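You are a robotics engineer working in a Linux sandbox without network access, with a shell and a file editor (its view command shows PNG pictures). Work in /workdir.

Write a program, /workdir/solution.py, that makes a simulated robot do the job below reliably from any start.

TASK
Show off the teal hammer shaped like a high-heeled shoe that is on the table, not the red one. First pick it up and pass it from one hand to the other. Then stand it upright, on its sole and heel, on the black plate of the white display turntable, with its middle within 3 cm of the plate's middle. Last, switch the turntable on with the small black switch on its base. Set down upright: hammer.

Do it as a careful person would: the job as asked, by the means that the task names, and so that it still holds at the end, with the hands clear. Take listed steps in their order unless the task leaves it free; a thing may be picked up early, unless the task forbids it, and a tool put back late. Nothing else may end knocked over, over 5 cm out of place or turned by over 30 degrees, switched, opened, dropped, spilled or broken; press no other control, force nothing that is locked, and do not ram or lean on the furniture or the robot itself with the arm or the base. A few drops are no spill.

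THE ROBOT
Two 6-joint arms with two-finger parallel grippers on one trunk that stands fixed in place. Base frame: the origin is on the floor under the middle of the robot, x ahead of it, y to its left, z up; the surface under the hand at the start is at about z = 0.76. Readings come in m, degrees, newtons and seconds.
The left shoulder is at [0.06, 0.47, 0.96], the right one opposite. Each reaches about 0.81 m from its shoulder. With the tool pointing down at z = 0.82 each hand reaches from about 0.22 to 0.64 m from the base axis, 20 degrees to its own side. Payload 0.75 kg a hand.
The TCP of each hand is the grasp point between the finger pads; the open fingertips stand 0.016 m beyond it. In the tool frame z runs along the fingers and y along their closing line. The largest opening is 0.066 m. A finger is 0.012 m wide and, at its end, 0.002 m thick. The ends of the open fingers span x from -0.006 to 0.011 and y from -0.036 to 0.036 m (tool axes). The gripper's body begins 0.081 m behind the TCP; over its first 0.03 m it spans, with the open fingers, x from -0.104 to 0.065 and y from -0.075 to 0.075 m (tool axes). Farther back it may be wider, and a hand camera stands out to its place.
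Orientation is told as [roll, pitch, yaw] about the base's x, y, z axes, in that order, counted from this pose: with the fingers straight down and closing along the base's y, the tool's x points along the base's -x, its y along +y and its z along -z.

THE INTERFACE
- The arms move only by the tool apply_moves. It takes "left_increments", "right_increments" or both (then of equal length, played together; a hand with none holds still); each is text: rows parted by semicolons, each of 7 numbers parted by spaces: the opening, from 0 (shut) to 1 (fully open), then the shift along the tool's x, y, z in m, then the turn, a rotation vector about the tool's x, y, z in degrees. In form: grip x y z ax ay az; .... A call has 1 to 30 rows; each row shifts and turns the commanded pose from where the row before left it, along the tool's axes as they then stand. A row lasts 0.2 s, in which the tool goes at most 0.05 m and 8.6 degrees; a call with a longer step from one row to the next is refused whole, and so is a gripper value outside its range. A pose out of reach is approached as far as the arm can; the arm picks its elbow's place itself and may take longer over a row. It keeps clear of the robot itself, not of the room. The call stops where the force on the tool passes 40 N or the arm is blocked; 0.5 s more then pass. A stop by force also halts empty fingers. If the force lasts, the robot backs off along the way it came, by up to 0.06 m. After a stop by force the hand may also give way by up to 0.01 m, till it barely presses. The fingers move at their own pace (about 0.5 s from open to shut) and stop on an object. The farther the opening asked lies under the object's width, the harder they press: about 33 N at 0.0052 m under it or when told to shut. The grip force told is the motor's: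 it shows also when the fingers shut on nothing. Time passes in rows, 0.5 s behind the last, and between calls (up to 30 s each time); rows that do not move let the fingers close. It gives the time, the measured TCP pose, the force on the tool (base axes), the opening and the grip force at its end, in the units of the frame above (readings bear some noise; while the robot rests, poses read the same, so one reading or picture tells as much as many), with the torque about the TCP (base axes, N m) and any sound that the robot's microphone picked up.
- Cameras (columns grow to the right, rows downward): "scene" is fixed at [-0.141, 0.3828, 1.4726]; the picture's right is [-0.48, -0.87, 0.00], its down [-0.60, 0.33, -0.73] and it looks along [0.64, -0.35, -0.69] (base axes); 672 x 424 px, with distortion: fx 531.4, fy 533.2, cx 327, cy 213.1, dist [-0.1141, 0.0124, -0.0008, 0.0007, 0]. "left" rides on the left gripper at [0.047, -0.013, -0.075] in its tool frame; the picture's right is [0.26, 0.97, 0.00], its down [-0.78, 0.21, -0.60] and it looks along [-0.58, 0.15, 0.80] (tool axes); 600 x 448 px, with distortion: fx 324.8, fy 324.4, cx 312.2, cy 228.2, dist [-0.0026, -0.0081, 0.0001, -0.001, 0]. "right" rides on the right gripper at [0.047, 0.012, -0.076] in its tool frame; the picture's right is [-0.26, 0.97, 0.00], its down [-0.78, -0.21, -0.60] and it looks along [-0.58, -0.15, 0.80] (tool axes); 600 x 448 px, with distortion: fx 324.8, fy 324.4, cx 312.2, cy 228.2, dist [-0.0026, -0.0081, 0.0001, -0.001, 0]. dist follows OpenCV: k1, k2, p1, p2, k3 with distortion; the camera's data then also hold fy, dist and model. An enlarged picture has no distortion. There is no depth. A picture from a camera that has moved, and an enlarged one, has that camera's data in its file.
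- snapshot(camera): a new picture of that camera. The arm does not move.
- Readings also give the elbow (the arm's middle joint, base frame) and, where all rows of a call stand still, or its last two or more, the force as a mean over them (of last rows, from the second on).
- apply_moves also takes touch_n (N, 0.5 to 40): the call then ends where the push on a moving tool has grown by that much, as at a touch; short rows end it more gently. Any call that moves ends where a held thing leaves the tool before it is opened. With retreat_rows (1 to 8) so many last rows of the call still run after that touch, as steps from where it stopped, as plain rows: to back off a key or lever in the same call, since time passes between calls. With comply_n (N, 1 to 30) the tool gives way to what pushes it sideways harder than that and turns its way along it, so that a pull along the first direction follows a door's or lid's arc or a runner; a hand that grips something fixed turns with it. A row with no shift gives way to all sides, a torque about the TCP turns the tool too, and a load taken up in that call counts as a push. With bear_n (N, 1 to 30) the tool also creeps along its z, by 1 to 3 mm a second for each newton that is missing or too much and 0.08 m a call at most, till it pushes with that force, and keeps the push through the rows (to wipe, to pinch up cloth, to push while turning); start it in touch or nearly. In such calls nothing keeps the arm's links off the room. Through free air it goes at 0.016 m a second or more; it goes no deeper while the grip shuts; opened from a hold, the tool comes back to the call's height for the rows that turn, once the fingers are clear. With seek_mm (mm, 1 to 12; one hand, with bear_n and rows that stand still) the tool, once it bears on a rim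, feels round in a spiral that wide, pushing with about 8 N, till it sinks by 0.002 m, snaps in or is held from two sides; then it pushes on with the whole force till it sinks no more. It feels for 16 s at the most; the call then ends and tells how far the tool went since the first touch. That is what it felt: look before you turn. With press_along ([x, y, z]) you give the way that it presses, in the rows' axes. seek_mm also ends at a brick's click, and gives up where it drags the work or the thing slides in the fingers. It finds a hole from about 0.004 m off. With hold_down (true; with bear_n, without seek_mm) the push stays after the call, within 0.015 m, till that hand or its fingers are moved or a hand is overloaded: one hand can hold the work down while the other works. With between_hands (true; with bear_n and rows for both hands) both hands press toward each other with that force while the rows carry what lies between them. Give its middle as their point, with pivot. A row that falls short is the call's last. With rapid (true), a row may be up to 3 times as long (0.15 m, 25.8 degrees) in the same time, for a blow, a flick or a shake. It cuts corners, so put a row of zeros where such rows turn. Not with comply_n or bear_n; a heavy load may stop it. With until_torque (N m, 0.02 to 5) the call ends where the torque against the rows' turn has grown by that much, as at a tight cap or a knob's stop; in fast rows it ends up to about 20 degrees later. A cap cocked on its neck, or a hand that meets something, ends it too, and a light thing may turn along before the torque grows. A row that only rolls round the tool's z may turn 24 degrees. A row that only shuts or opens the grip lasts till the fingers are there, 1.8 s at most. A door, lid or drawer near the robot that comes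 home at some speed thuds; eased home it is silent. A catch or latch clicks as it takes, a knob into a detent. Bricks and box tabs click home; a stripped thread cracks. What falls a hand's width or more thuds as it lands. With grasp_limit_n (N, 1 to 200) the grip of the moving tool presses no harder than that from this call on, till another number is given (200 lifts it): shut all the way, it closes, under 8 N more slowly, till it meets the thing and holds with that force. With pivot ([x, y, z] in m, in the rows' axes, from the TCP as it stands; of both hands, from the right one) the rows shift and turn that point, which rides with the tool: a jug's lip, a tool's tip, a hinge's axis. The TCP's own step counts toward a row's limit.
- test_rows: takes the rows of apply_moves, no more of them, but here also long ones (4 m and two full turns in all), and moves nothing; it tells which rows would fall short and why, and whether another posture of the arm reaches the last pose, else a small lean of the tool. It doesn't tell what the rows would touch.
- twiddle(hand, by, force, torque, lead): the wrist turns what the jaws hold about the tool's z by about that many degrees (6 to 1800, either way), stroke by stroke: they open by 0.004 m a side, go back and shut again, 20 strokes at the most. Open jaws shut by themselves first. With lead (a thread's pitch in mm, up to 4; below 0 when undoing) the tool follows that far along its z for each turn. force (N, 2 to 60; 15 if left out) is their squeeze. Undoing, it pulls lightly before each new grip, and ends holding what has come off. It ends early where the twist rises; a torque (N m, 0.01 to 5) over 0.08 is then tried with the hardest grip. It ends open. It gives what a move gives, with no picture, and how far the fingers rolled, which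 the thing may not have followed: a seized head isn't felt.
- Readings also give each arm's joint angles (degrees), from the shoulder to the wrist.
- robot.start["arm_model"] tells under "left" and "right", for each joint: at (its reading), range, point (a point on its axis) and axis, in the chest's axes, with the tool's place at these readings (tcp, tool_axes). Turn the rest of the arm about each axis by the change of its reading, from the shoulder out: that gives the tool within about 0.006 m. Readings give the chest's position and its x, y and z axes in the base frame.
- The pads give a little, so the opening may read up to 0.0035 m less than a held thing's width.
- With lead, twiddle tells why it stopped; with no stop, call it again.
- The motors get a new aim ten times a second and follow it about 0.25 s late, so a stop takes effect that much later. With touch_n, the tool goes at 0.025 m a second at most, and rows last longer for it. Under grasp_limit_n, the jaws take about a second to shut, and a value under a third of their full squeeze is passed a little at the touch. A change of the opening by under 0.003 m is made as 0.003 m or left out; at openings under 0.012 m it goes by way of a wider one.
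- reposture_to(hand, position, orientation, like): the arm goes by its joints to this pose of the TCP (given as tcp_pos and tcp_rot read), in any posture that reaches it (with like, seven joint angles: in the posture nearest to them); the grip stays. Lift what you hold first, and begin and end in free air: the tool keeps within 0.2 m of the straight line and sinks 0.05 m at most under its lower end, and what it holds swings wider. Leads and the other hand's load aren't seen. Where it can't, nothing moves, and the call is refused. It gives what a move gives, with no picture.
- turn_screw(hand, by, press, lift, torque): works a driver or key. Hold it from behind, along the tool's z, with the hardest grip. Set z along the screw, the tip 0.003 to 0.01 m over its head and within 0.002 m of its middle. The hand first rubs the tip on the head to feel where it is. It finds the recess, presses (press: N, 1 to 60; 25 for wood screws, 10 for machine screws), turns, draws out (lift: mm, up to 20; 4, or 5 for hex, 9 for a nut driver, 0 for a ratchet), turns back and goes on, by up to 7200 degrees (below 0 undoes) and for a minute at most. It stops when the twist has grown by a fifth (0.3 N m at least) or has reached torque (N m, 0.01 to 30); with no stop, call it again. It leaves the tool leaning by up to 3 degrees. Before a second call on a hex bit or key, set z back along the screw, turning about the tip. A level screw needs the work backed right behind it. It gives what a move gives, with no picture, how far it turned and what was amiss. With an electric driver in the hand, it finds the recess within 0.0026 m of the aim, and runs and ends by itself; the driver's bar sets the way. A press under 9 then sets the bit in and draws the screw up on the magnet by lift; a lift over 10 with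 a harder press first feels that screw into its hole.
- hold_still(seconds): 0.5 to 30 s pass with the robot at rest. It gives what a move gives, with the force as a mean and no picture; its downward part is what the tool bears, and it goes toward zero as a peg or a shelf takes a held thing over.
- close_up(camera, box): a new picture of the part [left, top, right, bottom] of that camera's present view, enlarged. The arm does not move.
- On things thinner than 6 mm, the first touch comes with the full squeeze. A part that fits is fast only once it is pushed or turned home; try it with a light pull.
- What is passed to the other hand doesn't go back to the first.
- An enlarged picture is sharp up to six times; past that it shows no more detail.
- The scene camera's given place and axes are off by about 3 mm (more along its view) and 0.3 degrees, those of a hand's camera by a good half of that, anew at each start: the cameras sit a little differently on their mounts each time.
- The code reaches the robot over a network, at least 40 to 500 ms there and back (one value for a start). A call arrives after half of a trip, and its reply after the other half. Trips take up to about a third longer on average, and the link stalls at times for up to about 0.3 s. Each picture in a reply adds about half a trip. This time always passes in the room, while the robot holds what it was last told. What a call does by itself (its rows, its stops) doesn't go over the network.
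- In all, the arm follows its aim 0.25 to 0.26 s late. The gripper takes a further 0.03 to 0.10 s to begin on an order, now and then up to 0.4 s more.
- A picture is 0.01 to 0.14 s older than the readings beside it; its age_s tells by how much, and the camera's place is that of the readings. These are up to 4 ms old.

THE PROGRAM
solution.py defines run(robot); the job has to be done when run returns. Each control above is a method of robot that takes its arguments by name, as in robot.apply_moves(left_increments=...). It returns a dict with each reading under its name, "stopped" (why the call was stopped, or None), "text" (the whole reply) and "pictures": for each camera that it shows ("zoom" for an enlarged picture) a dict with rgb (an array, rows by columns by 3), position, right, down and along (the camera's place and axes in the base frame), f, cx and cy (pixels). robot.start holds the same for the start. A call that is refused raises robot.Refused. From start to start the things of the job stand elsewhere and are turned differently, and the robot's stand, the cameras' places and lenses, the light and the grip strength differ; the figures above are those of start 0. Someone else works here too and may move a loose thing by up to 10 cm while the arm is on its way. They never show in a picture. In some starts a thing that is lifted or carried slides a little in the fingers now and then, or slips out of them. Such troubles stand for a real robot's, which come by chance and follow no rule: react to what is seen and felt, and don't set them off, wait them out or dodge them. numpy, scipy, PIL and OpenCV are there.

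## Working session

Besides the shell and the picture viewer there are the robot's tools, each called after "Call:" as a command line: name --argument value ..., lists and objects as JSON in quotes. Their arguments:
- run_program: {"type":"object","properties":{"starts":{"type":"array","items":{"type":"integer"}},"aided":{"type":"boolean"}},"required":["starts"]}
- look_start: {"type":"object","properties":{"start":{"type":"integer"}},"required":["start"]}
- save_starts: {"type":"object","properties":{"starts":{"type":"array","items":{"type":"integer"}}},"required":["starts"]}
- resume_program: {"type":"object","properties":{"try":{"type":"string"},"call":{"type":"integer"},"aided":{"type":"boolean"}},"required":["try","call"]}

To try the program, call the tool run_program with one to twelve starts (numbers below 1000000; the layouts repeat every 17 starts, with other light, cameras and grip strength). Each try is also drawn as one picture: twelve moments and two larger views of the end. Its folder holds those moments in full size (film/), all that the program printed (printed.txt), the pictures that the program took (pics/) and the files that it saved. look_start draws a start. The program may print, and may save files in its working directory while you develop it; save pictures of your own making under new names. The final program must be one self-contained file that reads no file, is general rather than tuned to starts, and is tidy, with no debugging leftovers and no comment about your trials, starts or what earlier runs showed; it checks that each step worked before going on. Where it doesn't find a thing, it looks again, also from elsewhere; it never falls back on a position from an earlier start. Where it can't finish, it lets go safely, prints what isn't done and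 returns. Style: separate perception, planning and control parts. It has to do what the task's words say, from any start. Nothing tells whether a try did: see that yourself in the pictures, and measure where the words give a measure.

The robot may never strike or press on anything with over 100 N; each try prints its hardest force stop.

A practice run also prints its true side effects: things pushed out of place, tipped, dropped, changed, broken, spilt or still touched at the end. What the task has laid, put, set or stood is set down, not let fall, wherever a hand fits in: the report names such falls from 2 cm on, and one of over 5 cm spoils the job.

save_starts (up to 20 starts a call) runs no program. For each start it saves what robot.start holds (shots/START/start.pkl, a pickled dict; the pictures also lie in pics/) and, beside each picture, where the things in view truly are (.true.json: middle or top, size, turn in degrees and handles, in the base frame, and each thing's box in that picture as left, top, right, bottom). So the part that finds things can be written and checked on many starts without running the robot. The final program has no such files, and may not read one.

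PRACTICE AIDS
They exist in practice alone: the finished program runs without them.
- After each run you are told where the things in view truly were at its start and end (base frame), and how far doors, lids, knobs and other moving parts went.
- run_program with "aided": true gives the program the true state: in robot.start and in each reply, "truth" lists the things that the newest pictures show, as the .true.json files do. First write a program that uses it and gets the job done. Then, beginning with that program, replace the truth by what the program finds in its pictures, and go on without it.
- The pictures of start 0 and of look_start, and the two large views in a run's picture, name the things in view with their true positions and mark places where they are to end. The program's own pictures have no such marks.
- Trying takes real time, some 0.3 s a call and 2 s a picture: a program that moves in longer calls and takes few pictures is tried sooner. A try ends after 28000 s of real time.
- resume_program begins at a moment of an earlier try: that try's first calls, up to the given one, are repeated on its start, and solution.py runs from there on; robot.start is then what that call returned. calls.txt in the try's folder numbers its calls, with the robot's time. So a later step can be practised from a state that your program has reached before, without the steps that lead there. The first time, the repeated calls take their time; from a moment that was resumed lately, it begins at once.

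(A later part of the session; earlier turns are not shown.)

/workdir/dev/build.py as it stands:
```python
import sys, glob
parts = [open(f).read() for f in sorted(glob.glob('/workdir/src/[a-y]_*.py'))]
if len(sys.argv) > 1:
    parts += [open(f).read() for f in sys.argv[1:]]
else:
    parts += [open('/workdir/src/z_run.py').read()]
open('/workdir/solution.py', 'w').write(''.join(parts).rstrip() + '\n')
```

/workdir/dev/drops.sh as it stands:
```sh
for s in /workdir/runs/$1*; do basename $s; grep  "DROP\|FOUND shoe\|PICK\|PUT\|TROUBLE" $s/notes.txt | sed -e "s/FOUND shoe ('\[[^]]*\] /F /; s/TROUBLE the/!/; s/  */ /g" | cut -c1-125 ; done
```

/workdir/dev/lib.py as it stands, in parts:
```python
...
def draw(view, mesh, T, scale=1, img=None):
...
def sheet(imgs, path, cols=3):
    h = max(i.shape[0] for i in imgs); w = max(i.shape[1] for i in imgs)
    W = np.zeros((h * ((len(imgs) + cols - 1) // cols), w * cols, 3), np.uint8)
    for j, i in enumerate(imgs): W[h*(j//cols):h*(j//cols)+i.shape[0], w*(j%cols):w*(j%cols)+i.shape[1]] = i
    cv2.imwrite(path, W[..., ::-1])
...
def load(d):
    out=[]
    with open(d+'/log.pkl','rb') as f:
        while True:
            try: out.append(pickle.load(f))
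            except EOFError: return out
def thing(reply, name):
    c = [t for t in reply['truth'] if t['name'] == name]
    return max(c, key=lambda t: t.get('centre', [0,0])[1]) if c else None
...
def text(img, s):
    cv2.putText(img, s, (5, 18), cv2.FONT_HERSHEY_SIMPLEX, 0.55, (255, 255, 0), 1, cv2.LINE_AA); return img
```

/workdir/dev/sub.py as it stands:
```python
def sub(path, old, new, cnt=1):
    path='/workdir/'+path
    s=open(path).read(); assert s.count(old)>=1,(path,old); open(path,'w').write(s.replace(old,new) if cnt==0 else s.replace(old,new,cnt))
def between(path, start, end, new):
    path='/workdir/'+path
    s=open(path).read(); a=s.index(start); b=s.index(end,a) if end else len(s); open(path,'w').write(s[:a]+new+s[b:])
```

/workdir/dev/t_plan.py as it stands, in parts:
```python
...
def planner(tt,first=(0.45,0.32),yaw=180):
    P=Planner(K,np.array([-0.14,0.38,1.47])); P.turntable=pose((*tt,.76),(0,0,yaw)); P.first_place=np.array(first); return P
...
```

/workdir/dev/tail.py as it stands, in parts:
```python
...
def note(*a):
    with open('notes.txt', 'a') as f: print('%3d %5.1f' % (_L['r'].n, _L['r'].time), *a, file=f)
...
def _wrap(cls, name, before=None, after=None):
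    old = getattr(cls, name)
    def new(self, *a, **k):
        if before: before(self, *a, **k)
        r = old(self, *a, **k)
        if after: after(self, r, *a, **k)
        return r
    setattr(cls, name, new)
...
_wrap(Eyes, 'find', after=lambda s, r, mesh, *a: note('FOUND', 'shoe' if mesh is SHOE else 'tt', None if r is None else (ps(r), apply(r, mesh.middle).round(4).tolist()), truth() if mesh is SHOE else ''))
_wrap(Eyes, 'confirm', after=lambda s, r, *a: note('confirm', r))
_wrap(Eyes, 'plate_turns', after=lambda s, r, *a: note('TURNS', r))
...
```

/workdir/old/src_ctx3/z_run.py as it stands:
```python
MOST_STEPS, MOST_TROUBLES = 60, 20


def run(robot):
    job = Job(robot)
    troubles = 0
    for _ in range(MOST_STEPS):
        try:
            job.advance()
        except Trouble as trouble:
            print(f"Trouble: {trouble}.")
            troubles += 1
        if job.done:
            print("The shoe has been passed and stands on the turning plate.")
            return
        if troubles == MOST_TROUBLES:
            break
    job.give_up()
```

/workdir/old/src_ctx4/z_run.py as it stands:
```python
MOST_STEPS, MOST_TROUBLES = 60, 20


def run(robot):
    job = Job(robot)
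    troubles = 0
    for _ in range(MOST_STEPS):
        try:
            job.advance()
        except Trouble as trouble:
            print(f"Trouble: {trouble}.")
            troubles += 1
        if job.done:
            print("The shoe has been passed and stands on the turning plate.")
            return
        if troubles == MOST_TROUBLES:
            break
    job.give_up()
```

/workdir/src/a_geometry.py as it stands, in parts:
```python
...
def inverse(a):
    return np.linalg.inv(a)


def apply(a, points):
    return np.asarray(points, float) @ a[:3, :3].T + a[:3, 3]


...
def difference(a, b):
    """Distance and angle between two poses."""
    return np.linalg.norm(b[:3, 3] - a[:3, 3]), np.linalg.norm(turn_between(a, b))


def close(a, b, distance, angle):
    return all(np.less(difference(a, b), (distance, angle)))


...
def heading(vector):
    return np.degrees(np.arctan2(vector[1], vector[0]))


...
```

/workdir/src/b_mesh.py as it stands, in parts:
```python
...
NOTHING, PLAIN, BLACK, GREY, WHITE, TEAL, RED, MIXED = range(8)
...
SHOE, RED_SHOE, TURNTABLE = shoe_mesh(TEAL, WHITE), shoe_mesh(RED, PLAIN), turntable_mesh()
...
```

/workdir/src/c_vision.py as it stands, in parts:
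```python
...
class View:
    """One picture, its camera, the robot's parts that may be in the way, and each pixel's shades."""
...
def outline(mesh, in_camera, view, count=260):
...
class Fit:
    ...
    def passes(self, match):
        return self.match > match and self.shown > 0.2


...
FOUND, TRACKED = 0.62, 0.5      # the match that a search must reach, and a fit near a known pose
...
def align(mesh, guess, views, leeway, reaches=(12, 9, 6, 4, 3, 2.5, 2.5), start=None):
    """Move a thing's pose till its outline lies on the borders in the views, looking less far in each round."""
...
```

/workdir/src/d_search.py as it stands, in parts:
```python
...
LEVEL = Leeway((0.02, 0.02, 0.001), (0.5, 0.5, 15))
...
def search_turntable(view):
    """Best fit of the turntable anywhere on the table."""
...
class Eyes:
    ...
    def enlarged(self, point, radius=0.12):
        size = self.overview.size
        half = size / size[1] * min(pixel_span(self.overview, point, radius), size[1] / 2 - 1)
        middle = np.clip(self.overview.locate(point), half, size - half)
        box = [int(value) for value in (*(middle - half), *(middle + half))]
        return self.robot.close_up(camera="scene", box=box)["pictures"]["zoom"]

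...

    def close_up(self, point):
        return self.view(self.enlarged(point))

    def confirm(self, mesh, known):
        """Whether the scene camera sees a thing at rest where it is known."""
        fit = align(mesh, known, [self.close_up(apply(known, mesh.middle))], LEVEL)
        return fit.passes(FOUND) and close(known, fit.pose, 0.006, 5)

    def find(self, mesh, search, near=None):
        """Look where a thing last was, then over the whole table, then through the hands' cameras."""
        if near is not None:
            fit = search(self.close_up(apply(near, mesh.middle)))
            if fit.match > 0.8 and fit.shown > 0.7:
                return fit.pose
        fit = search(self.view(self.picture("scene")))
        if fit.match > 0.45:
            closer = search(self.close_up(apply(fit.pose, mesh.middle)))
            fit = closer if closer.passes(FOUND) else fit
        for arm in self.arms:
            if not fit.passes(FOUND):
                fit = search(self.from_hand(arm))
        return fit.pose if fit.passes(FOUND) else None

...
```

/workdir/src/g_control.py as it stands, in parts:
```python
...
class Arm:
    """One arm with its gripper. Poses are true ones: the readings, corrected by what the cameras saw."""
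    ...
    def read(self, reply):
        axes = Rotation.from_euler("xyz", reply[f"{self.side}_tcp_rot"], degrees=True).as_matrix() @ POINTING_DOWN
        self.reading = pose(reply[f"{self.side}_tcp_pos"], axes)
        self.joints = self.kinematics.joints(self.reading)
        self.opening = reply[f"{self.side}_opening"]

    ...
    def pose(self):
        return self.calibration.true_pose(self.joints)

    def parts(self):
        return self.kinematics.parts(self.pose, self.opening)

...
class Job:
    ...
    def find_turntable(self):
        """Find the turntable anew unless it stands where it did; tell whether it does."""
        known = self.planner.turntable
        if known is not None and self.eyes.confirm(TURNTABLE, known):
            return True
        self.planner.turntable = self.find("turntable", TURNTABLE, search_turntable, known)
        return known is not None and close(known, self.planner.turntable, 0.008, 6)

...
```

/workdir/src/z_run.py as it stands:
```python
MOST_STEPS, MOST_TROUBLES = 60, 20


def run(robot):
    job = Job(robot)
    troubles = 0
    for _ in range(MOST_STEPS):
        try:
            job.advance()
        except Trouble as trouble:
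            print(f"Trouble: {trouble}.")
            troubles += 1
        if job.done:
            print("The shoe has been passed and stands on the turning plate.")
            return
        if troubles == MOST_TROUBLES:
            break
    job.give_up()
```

```bash
cd /workdir; for s in 10 2 5 8; do bash dev/drops.sh 026_start$s | grep -v "PICK left \[-0.0[23].* 0.066" | grep -v "shoe None" | cut -c1-112 | tail -n 15; echo; done
```

```text
 78 118.2 F [75.4 16.5 67.2]', [0.5144, 0.1506, 0.8013]) TRUE [0.516, 0.148, 0.802] yaw 67.0 tilt 76
 78 118.2 PICK left [-0.0228 0.0192 0.0384] [-72.8 42.3 24.7] 0.032
 95 158.0 DROP 0.075 84 48
105 176.6 F [86.2 -1.2 51.2]', [0.5161, 0.1297, 0.8226]) TRUE [0.514, 0.127, 0.816] yaw 51.0 tilt 86
105 176.6 PICK left [-0.0235 0.009 0.0391] [ 90. -45. -180.] 0.032
120 205.9 DROP 0.051 124 65
131 217.7 F [ 86.3 -3.7 -51.8]', [0.5915, 0.239, 0.7831]) TRUE [0.588, 0.239, 0.778] yaw -52.0 tilt 86
131 217.7 PICK left [-0.0185 0.009 0.0341] [-90. 45. 0.] 0.032
146 254.9 DROP 0.124 87 79
156 272.7 F [ 86. -7.5 130.9]', [0.4334, 0.3936, 0.7818]) TRUE [0.435, 0.394, 0.782] yaw 131.0 tilt 86
156 272.7 PICK left [-0.0235 0.009 0.0391] [ 90. -45. -180.] 0.032
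170 296.2 DROP 0.036 84 85
212 345.1 ! teal shoe is nowhere to be seen
253 391.9 ! teal shoe is nowhere to be seen
294 438.6 ! teal shoe is nowhere to be seen

026_start2
 6 0.0 F [-0.1 0. -0.3]', [0.4031, 0.3273, 0.7986]) TRUE [0.399, 0.331, 0.798] yaw 0.0 tilt 0
 19 24.4 DROP 0.054 105 71
 30 33.9 F [-0.2 0.2 70.9]', [0.4601, 0.202, 0.8397]) TRUE [0.457, 0.204, 0.839] yaw 71.0 tilt 0
 42 49.4 DROP 0.048 63 48
 51 59.8 F [85.5 -6.6 42.9]', [0.5348, 0.1461, 0.8256]) TRUE [0.533, 0.148, 0.823] yaw 43.0 tilt 86
 51 59.8 PICK left [-0.0185 0.009 0.0341] [-90. 45. 0.] 0.032
 67 88.2 DROP 0.107 72 23
109 134.2 ! teal shoe is nowhere to be seen
150 180.3 ! teal shoe is nowhere to be seen
191 226.6 ! teal shoe is nowhere to be seen

289 414.0 PICK left [-0.0185 -0.019 0.0341] [90. 45. -0.] 0.032
302 451.7 PUT left [0.4141 0.2138 0.7789] [-86. -7.5 50. ]
321 476.2 F [-86. -7.3 51.1]', [0.3876, 0.2362, 0.7815]) TRUE [0.39, 0.236, 0.782] yaw 51.0 tilt 86
321 476.2 PICK left [-0.0253 -0.0075 0.0409] [-72.8 -42.3 155.3] 0.032
334 494.9 PUT left [0.3819 0.3109 0.7649] [-15. 0. 20.]
356 526.3 F [ 0.3 0.3 24.3]', [0.3763, 0.3057, 0.7972]) TRUE [0.381, 0.305, 0.798] yaw 25.0 tilt 0
369 544.0 DROP 0.087 116 43
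378 555.3 F [-85.9 -7.3 34.7]', [0.397, 0.2802, 0.7815]) TRUE [0.4, 0.281, 0.782] yaw 35.0 tilt 86
378 555.3 PICK left [-0.0253 -0.0075 0.0409] [-72.8 -42.3 155.3] 0.032
392 576.6 PUT left [0.3737 0.3122 0.7649] [-15. 0. -30.]
426 608.6 ! turntable is nowhere to be seen
427 608.6 PUT left [0.3737 0.3122 0.7649] [-15. 0. -30.]
461 639.2 ! turntable is nowhere to be seen
462 639.2 PUT left [0.3737 0.3122 0.7649] [-15. 0. -30.]
496 670.5 ! turntable is nowhere to be seen

026_start8
 6 0.0 F [ 0.1 0.1 -0.6]', [0.3699, 0.3299, 0.798]) TRUE [0.369, 0.334, 0.798] yaw 0.0 tilt 0
 19 21.9 DROP 0.111 105 31
 28 32.1 F [-0.1 0.1 31. ]', [0.4864, 0.1778, 0.798]) TRUE [0.487, 0.183, 0.798] yaw 31.0 tilt 0
 28 32.1 PICK left [-0.031 0. 0.0383] [ 0. 30. 0.] 0.046
 31 39.8 ! shoe isn't seen where it was
 39 49.0 F [ 0. 0.1 12. ]', [0.4432, 0.248, 0.7981]) TRUE [0.443, 0.253, 0.798] yaw 13.0 tilt 0
 52 67.0 DROP 0.063 125 83
 63 76.4 F [-86.5 -20.9 108. ]', [0.3632, 0.0147, 0.7992]) TRUE [0.366, 0.025, 0.803] yaw 107.0 tilt 87
 63 76.4 ! switch is out of reach
 71 86.2 F [-85.8 -26.9 105.3]', [0.3668, 0.0193, 0.805]) TRUE [0.366, 0.025, 0.803] yaw 107.0 tilt 87
 71 86.2 ! switch is out of reach
 79 101.3 F [-87.1 -26.2 105.8]', [0.3671, 0.0186, 0.8042]) TRUE [0.366, 0.025, 0.803] yaw 107.0 tilt 87
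 79 101.3 ! switch is out of reach
```

```bash
cd /workdir; sed -n '/^392 /,/^427 /p' runs/026_start5/notes.txt | grep -v move | cut -c1-150 | head -30; python3 - <<'E'
exec(open('dev/lib.py').read())
L=load('runs/026_start5'); ims=[]
for k in range(396,416):
    if L[k][1] in('snapshot','close_up'):
        for c,p in L[k][3]['pictures'].items(): ims.append(text(cv2.resize(p['rgb'],(420,283)),'%d %s'%(k,c)))
sheet(ims[:12],'dev/o.png',3)
E
```

```text
392 576.6    track shoe m 0.87 sh 0.17 d [-0.2  3.2 -4.8] [ 2.6 14.7  3.2] | belief [0.3948 0.2822 0.8664] 34.6 84.9 TRUE [0.397, 0.284, 0.867] yaw 35
392 576.6    held left None [-0.0241 -0.0061  0.0406] [-72.4 -42.5 155. ]
392 576.6 PUT left [0.3737 0.3122 0.7649] [-15.   0. -30.]
392 576.6   travel left [0.355 0.328 0.846]
394 582.7    track shoe m 0.96 sh 0.19 d [0.8 1.  0.3] [ 0.1 -0.4  0.1] | belief [0.3818 0.3178 0.8483] -29.9 15.6 TRUE [0.384, 0.322, 0.849] yaw -29.
394 582.7    held left None [-0.0241 -0.0061  0.0406] [-72.4 -42.5 155. ]
394 582.7   watch
395 582.7    track shoe m 0.00 sh 0.00 d [-381.2 -317.8 -810.2] [15.5 -2.8 29.9] | belief [0.3818 0.3178 0.8483] -29.9 15.6 TRUE [0.384, 0.322, 0.849]
397 584.3 confirm False
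401 584.3 FOUND tt None 
401 584.3   travel right [ 0.28 -0.3   1.04]
406 587.3 FOUND tt None 
406 587.3   travel right [ 0.32 -0.47  1.04]
411 592.5 FOUND tt None 
411 592.5   travel right [ 0.3  -0.61  1.04]
416 597.1 FOUND tt None 
416 597.1   travel right [ 0.4  -0.23  1.04]
421 604.1 FOUND tt None 
421 604.1   travel right [ 0.23 -0.17  1.04]
426 608.6 FOUND tt None 
426 608.6 TROUBLE the turntable is nowhere to be seen
427 608.6    track shoe m 1.00 sh 0.18 d [ 2.5  5.1 -0.5] [ 9.5 -1.8  9.8] | belief [0.3787 0.3187 0.8175] -30.0 15.2 TRUE [0.381, 0.323, 0.819] yaw -
```

View /workdir/dev/o.png

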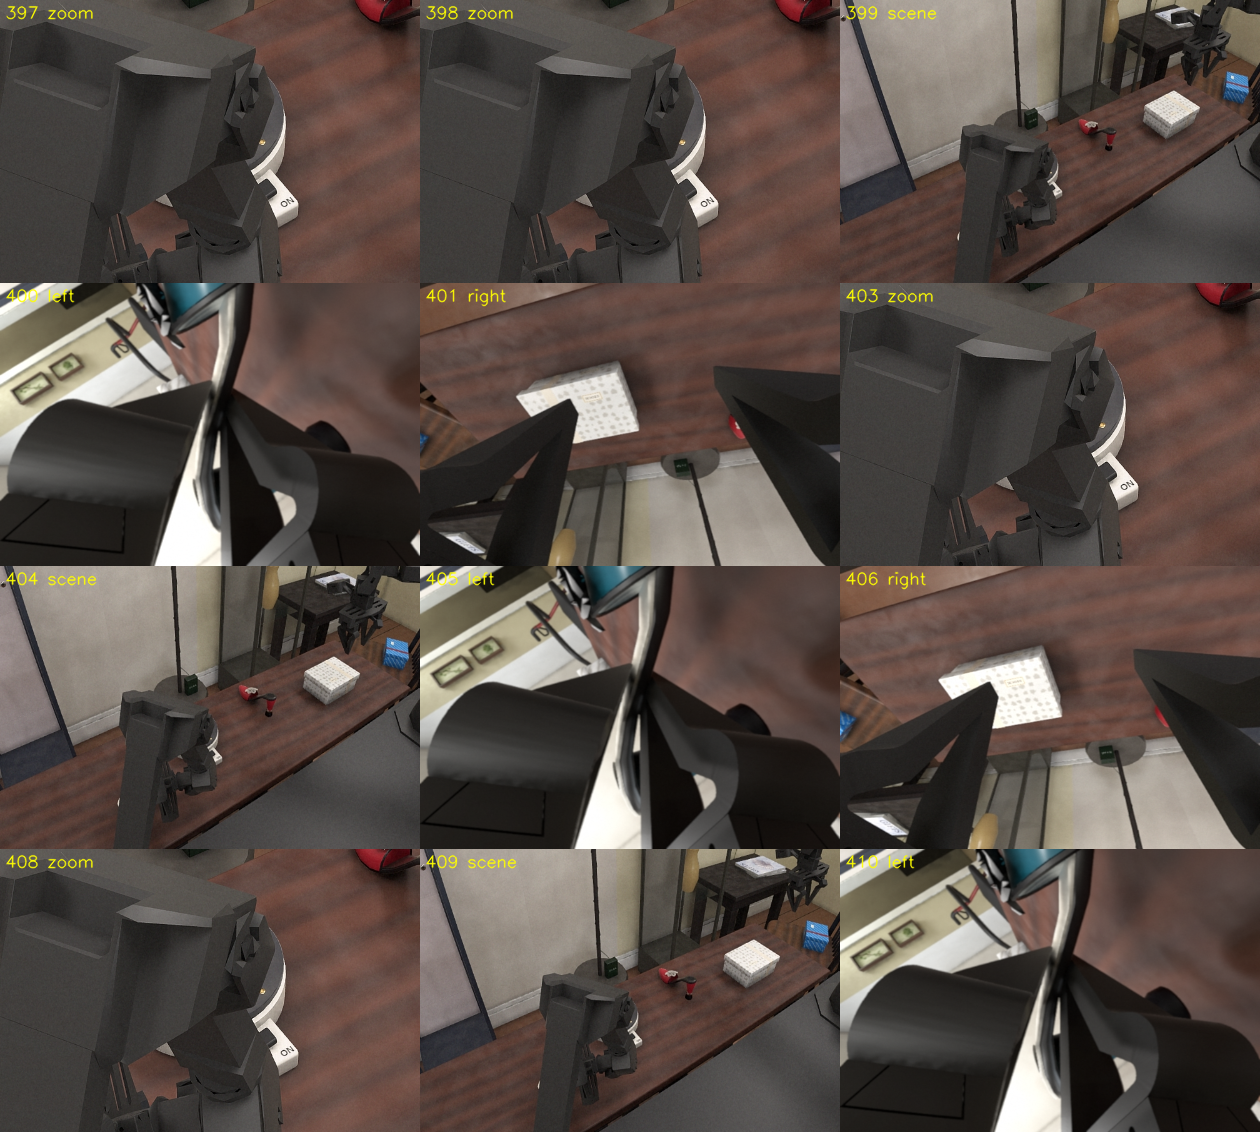

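```bash
cd /workdir; cat > dev/t_conf.py <<'E'
exec(open('/workdir/dev/lib.py').read())
import re,sys
for d in sorted(sum((glob.glob('/workdir/runs/%s_*'%r) for r in sys.argv[1:]),[])):
    L=load(d); N=open(d+'/notes.txt').read().splitlines(); tt=None; out=[]; phase=''
    class R: start=L[0][3]
    arms=[Arm(R,'left'),Arm(R,'right')]
    for l in N:
        w=l.split()
        if len(w)<3: continue
        if w[2] in('PASS','PUT','SWITCH','PICK'): phase=w[2]
        if 'FOUND tt' in l and 'None' not in l:
            v=[float(x) for g in re.findall(r'\[([^\]]*)\]',l)[:2] for x in g.split()]
            tt=pose(v[:3],Rotation.from_euler('xyz',v[3:],degrees=True).as_matrix())
        if w[2]=='confirm':
            n=int(w[0]); m=max(j for j in range(n+1) if L[j][1] in('apply_moves','start'))
            for a in arms: a.read(L[m][3])
            v=View(L[n][3]['pictures']['zoom'],screens=np.concatenate([a.parts() for a in arms])); f=align(TURNTABLE,tt,[v],LEVEL)
            if f.shown<0.95 or w[3]!='True': out.append('%s m%.2f sh%.2f d%.0f/%.0f%s'%(phase,f.match,f.shown,difference(tt,f.pose)[0]*1000,difference(tt,f.pose)[1],'' if w[3]=='True' else ' NO'))
    print(d.split('/')[-1],' | '.join(out))
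E
python3 dev/t_conf.py 021 023
```

```text
021_start200 PASS m0.93 sh0.55 d1/0 | PUT m0.88 sh0.63 d1/0
021_start201 PASS m0.83 sh0.91 d1/0 | PUT m0.84 sh0.90 d1/0
021_start202 PASS m0.81 sh0.67 d0/1 | PUT m0.80 sh0.68 d0/0
021_start203 PASS m0.91 sh0.75 d1/0 | PUT m0.90 sh0.52 d1/0
021_start204 PASS m0.89 sh0.87 d1/0 | PUT m0.91 sh0.58 d1/0
021_start205 PASS m0.86 sh0.77 d0/0
021_start206 PASS m0.96 sh0.91 d0/0 | PUT m0.95 sh0.90 d0/0
021_start207 PUT m0.62 sh1.00 d1/0 NO | SWITCH m0.57 sh1.00 d2/0 NO
021_start208 PASS m0.92 sh0.55 d1/1 | PUT m0.89 sh0.68 d1/0
021_start209 PASS m0.76 sh0.70 d1/1
021_start210 
021_start211 PUT m0.59 sh1.00 d1/0 NO
023_start0 PASS m0.82 sh0.94 d1/0
023_start2 PASS m0.95 sh0.49 d0/2 | PUT m0.83 sh0.93 d1/0
023_start3 PASS m0.98 sh0.54 d1/0
023_start5 
023_start6 PASS m0.76 sh0.83 d1/0 | PUT m0.77 sh0.91 d1/0
023_start9 PASS m0.81 sh0.86 d1/0
```

```bash
cd /workdir; grep -h "confirm\|FOUND tt" runs/021_start207/notes.txt runs/021_start211/notes.txt | cut -c1-100; python3 - <<'E'
exec(open('dev/lib.py').read())
import re
ims=[]
for d in ('runs/021_start207','runs/021_start211'):
    L=load(d); N=open(d+'/notes.txt').read().splitlines()
    l=next(l for l in N if 'FOUND tt' in l); v=[float(x) for g in re.findall(r'\[([^\]]*)\]',l)[:2] for x in g.split()]
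    tt=pose(v[:3],Rotation.from_euler('xyz',v[3:],degrees=True).as_matrix())
    n=int(next(l for l in N if 'confirm False' in l).split()[0])
    v=View(L[n][3]['pictures']['zoom']); f=align(TURNTABLE,tt,[v],LEVEL)
    ims.append(text(draw(v,TURNTABLE,f.pose),'%s m %.2f'%(d,f.match)))
    ims.append((np.clip(v.shades[...,[GREY-BLACK]*3],0,1)*255).astype(np.uint8))
sheet(ims,'dev/o.png',2)
E
```

```text
  2   0.0 FOUND tt ('[0.478  0.1049 0.762 ] [  -0.1   -0.  -180. ]', [0.4582, 0.1048, 0.7825]) 
 25  25.4 confirm True
 46  42.6 confirm False
 49  42.6 FOUND tt ('[0.483  0.1019 0.7577] [   0.    0. -180.]', [0.4631, 0.1019, 0.7782]) 
 63  62.0 confirm True
 84  83.6 confirm False
 87  83.6 FOUND tt ('[0.4828 0.1024 0.7577] [  0.    0.  179.6]', [0.4629, 0.1025, 0.7782]) 
  2   0.0 FOUND tt ('[0.5131 0.0458 0.758 ] [   0.1    0.  -179.9]', [0.4932, 0.0458, 0.7785]) 
 26  26.2 confirm True
 54  53.6 confirm False
 57  53.6 FOUND tt ('[0.5132 0.0461 0.7581] [  -0.    -0.  -179.6]', [0.4933, 0.0459, 0.7786]) 
 69  72.5 confirm True
 92  98.2 confirm True
```

View /workdir/dev/o.png

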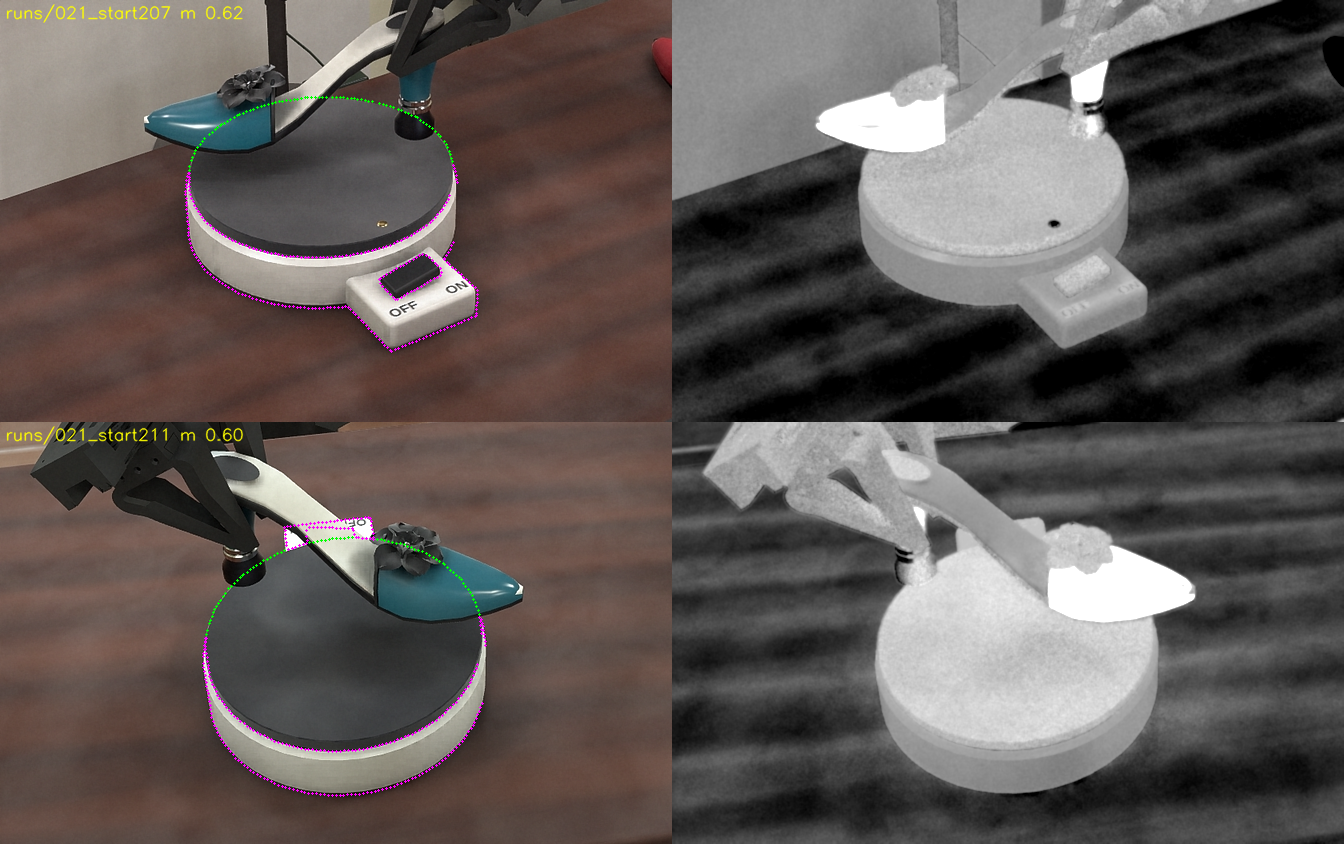

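```bash
cd /workdir; python3 - <<'E'
exec(open('dev/sub.py').read())
between('src/d_search.py', '    def close_up(self, point):', '    def find(self, mesh', '''    def close_up(self, point, shoe=None):
        return self.view(self.enlarged(point), shoe=shoe)

    def misses(self, turntable, shoe):
        """Whether the scene camera has the turntable's place in sight and doesn't see it there."""
        view = self.close_up(apply(turntable, TURNTABLE.middle), shoe)
        line = outline(TURNTABLE, inverse(view.pose) @ turntable, view)
        if line is None or line.shown < 0.3:
            return False
        fit = align(TURNTABLE, turntable, [view], LEVEL)
        return not (fit.passes(TRACKED) and close(turntable, fit.pose, 0.006, 5))

''')
sub('src/g_control.py', '''        known = self.planner.turntable
        if known is not None and self.eyes.confirm(TURNTABLE, known):
''', '''        known, arm = self.planner.turntable, self.holder
        if known is not None and not self.eyes.misses(known, self.shoe if arm is None else arm.pose @ arm.held):
''')
sub('dev/tail.py', "_wrap(Eyes, 'confirm', after=lambda s, r, *a: note('confirm', r))", "_wrap(Eyes, 'misses', after=lambda s, r, *a: note('confirm', not r))")
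E
grep -n "def survey" -A14 src/g_control.py; python3 - <<'E'
exec(open('/workdir/dev/lib.py').read())
import re
for d in sorted(glob.glob('/workdir/runs/021_*')):
    L=load(d); N=open(d+'/notes.txt').read().splitlines()
    l=next(l for l in N if 'FOUND tt' in l); n=int(l.split()[0])
    class R: start=L[0][3]
    arms=[Arm(R,'left'),Arm(R,'right')]; o=[]
    for k in range(1,n+1):
        for c,p in L[k][3].get('pictures',{}).items():
            f=search_turntable(View(p,screens=np.concatenate([a.parts() for a in arms]))); o.append('%s m%.2f sh%.2f z%.4f'%(c,f.match,f.shown,f.pose[2,3]))
    print(d[-3:],o)
E
```

```text
351:    def survey(self):
352-        """With both hands empty: see where the things are and whether the plate turns."""
353-        if self.shoe is None:
354-            self.find_turntable()
355-            self.find_red_shoe()
356-        else:
357-            for arm in sorted(self.arms, key=lambda arm: -arm.pose[2, 3]):
358-                self.park(arm)
359-            self.find_turntable()
360-            self.running = self.eyes.plate_turns(self.planner.turntable)
361-        self.find_shoe()
362-
363-    def advance(self):
364-        """Take the next step."""
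365-        if self.holder is not None:
200 ['scene m0.97 sh1.00 z0.7588', 'zoom m0.93 sh1.00 z0.7591']
201 ['scene m0.99 sh1.00 z0.7585', 'zoom m0.81 sh1.00 z0.7584']
202 ['scene m0.92 sh1.00 z0.7575', 'zoom m0.71 sh1.00 z0.7596']
203 ['scene m0.98 sh1.00 z0.7606', 'zoom m0.96 sh1.00 z0.7597']
204 ['scene m0.99 sh1.00 z0.7555', 'zoom m0.97 sh1.00 z0.7554']
205 ['scene m0.94 sh1.00 z0.7594', 'zoom m0.85 sh1.00 z0.7549']
206 ['scene m0.95 sh1.00 z0.7557', 'zoom m0.95 sh1.00 z0.7550']
207 ['scene m0.95 sh1.00 z0.7620', 'zoom m0.76 sh1.00 z0.7588']
208 ['scene m0.93 sh1.00 z0.7582', 'zoom m0.63 sh1.00 z0.7602']
209 ['scene m0.94 sh1.00 z0.7611', 'zoom m0.86 sh1.00 z0.7581']
210 ['scene m0.98 sh1.00 z0.7573', 'zoom m0.82 sh1.00 z0.7589']
211 ['scene m0.94 sh1.00 z0.7580', 'zoom m0.80 sh1.00 z0.7586']
```

```bash
cd /workdir; python3 - <<'E'
exec(open('/workdir/dev/lib.py').read())
import re
ims=[]
for d in sorted(glob.glob('/workdir/runs/021_*')):
    L=load(d); t=np.array(thing(L[0][3],'turntable plate')['centre'])
    vs=[View(p) for k in (1,2) for p in L[k][3]['pictures'].values()]
    a,b=[search_turntable(v) for v in vs]
    c=align(TURNTABLE,a.pose,[vs[1]],LEVEL); e=align(TURNTABLE,b.pose,[vs[1]],LEVEL)
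    print(d[-3:],*['m%.2f %s %.1f |'%(f.match,((f.pose[:3,3]-[t[0],t[1],0.76])*1000).round(1),heading(-f.pose[:3,0])) for f in (a,b,c,e)])
    if d[-3:] in('208','202'): ims+=[text(draw(vs[1],TURNTABLE,b.pose),d[-3:]+' zoom search'),text(draw(vs[1],TURNTABLE,c.pose),'from scene fit')]
sheet(ims,'dev/o.png',2)
E
```

```text
200 m0.97 [-1.2 -2.6 -1.2] 0.5 | m0.93 [-0.5 -2.1 -0.9] 0.2 | m0.93 [-0.6 -2.1 -1.1] 0.2 | m0.92 [-0.5 -2.1 -0.9] 0.1 |
201 m0.99 [-4.8 -5.7 -1.5] 0.0 | m0.81 [-4.8 -4.3 -1.6] 0.3 | m0.81 [-4.9 -4.4 -1.7] 0.3 | m0.80 [-4.9 -4.4 -1.8] 0.3 |
202 m0.92 [ 4.1  5.4 -2.5] -0.3 | m0.71 [ 5.   5.9 -0.4] -0.4 | m0.93 [ 4.7  5.9 -2.9] -0.2 | m0.70 [ 4.8  5.9 -0.7] -0.4 |
203 m0.97 [ 3.4 -5.1  0.6] -0.3 | m0.95 [ 4.3 -4.7  0.1] -0.1 | m0.94 [ 4.5 -4.9  0.6] -0.1 | m0.96 [ 4.3 -4.7  0.1] -0.1 |
204 m0.99 [-3.2  4.4 -4.5] -0.2 | m0.97 [-2.5  4.6 -4.6] -0.1 | m0.96 [-2.5  4.4 -4.4] -0.1 | m0.97 [-2.6  4.6 -4.6] -0.1 |
205 m0.94 [-2.5 -0.8 -0.6] -0.1 | m0.85 [-5.7 -0.2 -5.1] -0.1 | m0.89 [-1.8 -0.5 -0.7] -0.1 | m0.87 [-5.7 -0.1 -5. ] -0.1 |
206 m0.95 [ 3.7 -6.3 -4.3] 0.4 | m0.95 [ 3.5 -5.9 -5. ] 0.3 | m0.95 [ 4.  -5.5 -4.2] 0.4 | m0.95 [ 3.6 -5.9 -4.8] 0.3 |
207 m0.95 [8.  4.9 2. ] 0.0 | m0.76 [ 9.8  3.2 -1.2] 0.1 | m0.72 [6.6 4.9 1.2] -0.1 | m0.79 [10.1  3.1 -1.5] 0.2 |
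208 m0.93 [-1.2  4.4 -1.8] -0.3 | m0.63 [-0.6  5.2  0.2] -0.5 | m0.79 [-0.1  5.2 -2.4] -0.0 | m0.61 [-0.9  5.1 -0.1] -0.6 |
209 m0.94 [-4.6  2.2  1.1] -0.4 | m0.86 [-6.4  1.6 -1.9] -0.6 | m0.83 [-3.9  2.6  1.1] -0.5 | m0.86 [-6.4  1.6 -1.7] -0.7 |
210 m0.98 [ 0.6 -0.7 -2.7] -0.4 | m0.82 [-2.4  0.5 -1.1] -0.2 | m0.87 [-0.7 -0.4 -2.9] -0.1 | m0.83 [-2.3  0.3 -1.3] -0.2 |
211 m0.94 [-6.9 -4.2 -2. ] 0.1 | m0.80 [-5.7 -4.  -1.4] -0.0 | m0.78 [-6.2 -3.9 -2.1] -0.1 | m0.80 [-5.8 -4.  -1.6] -0.1 |
```

View /workdir/dev/o.png

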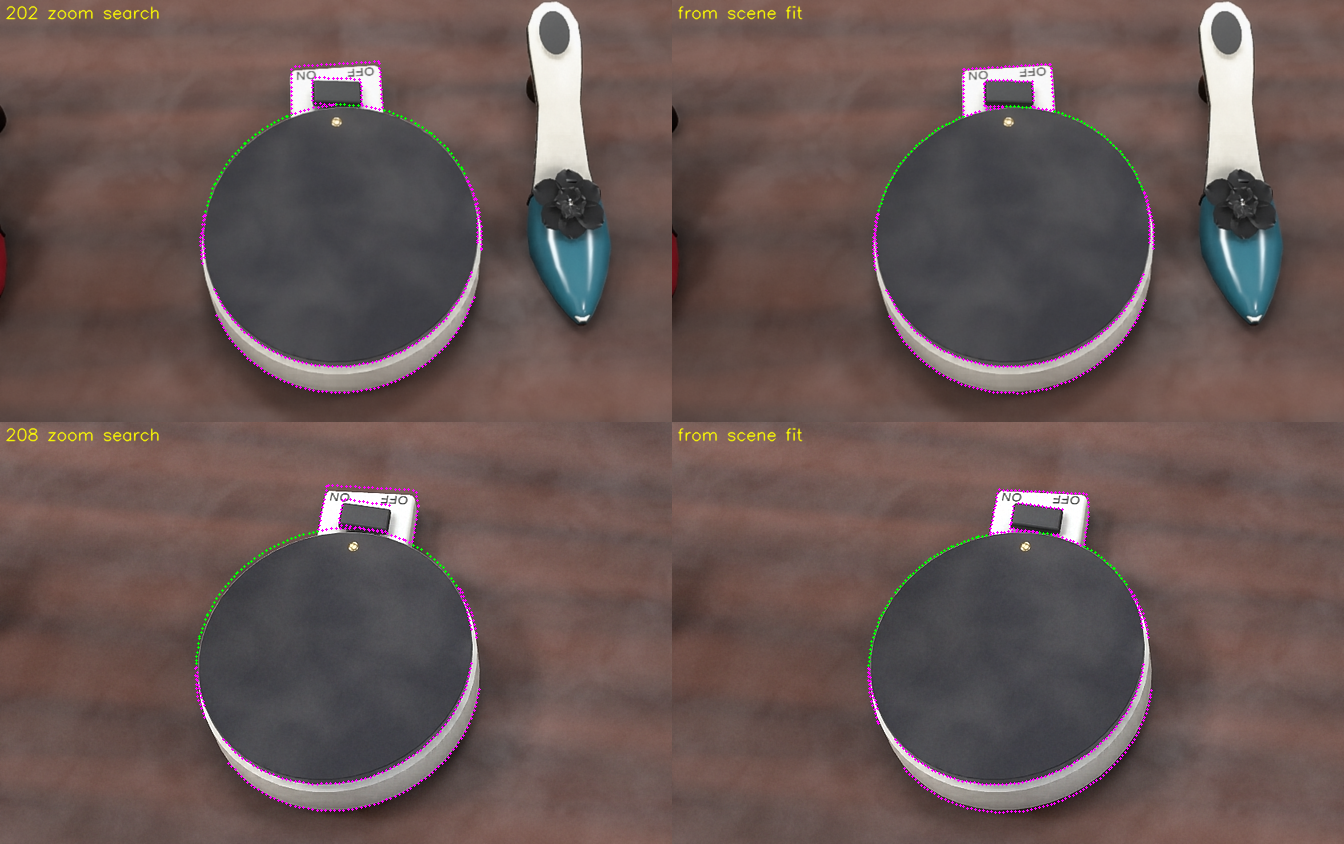

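```bash
cd /workdir; python3 dev/build.py src/z_run.py dev/tail.py; python3 -m pyflakes solution.py 2>/dev/null | head
```

```text
(no output)
```

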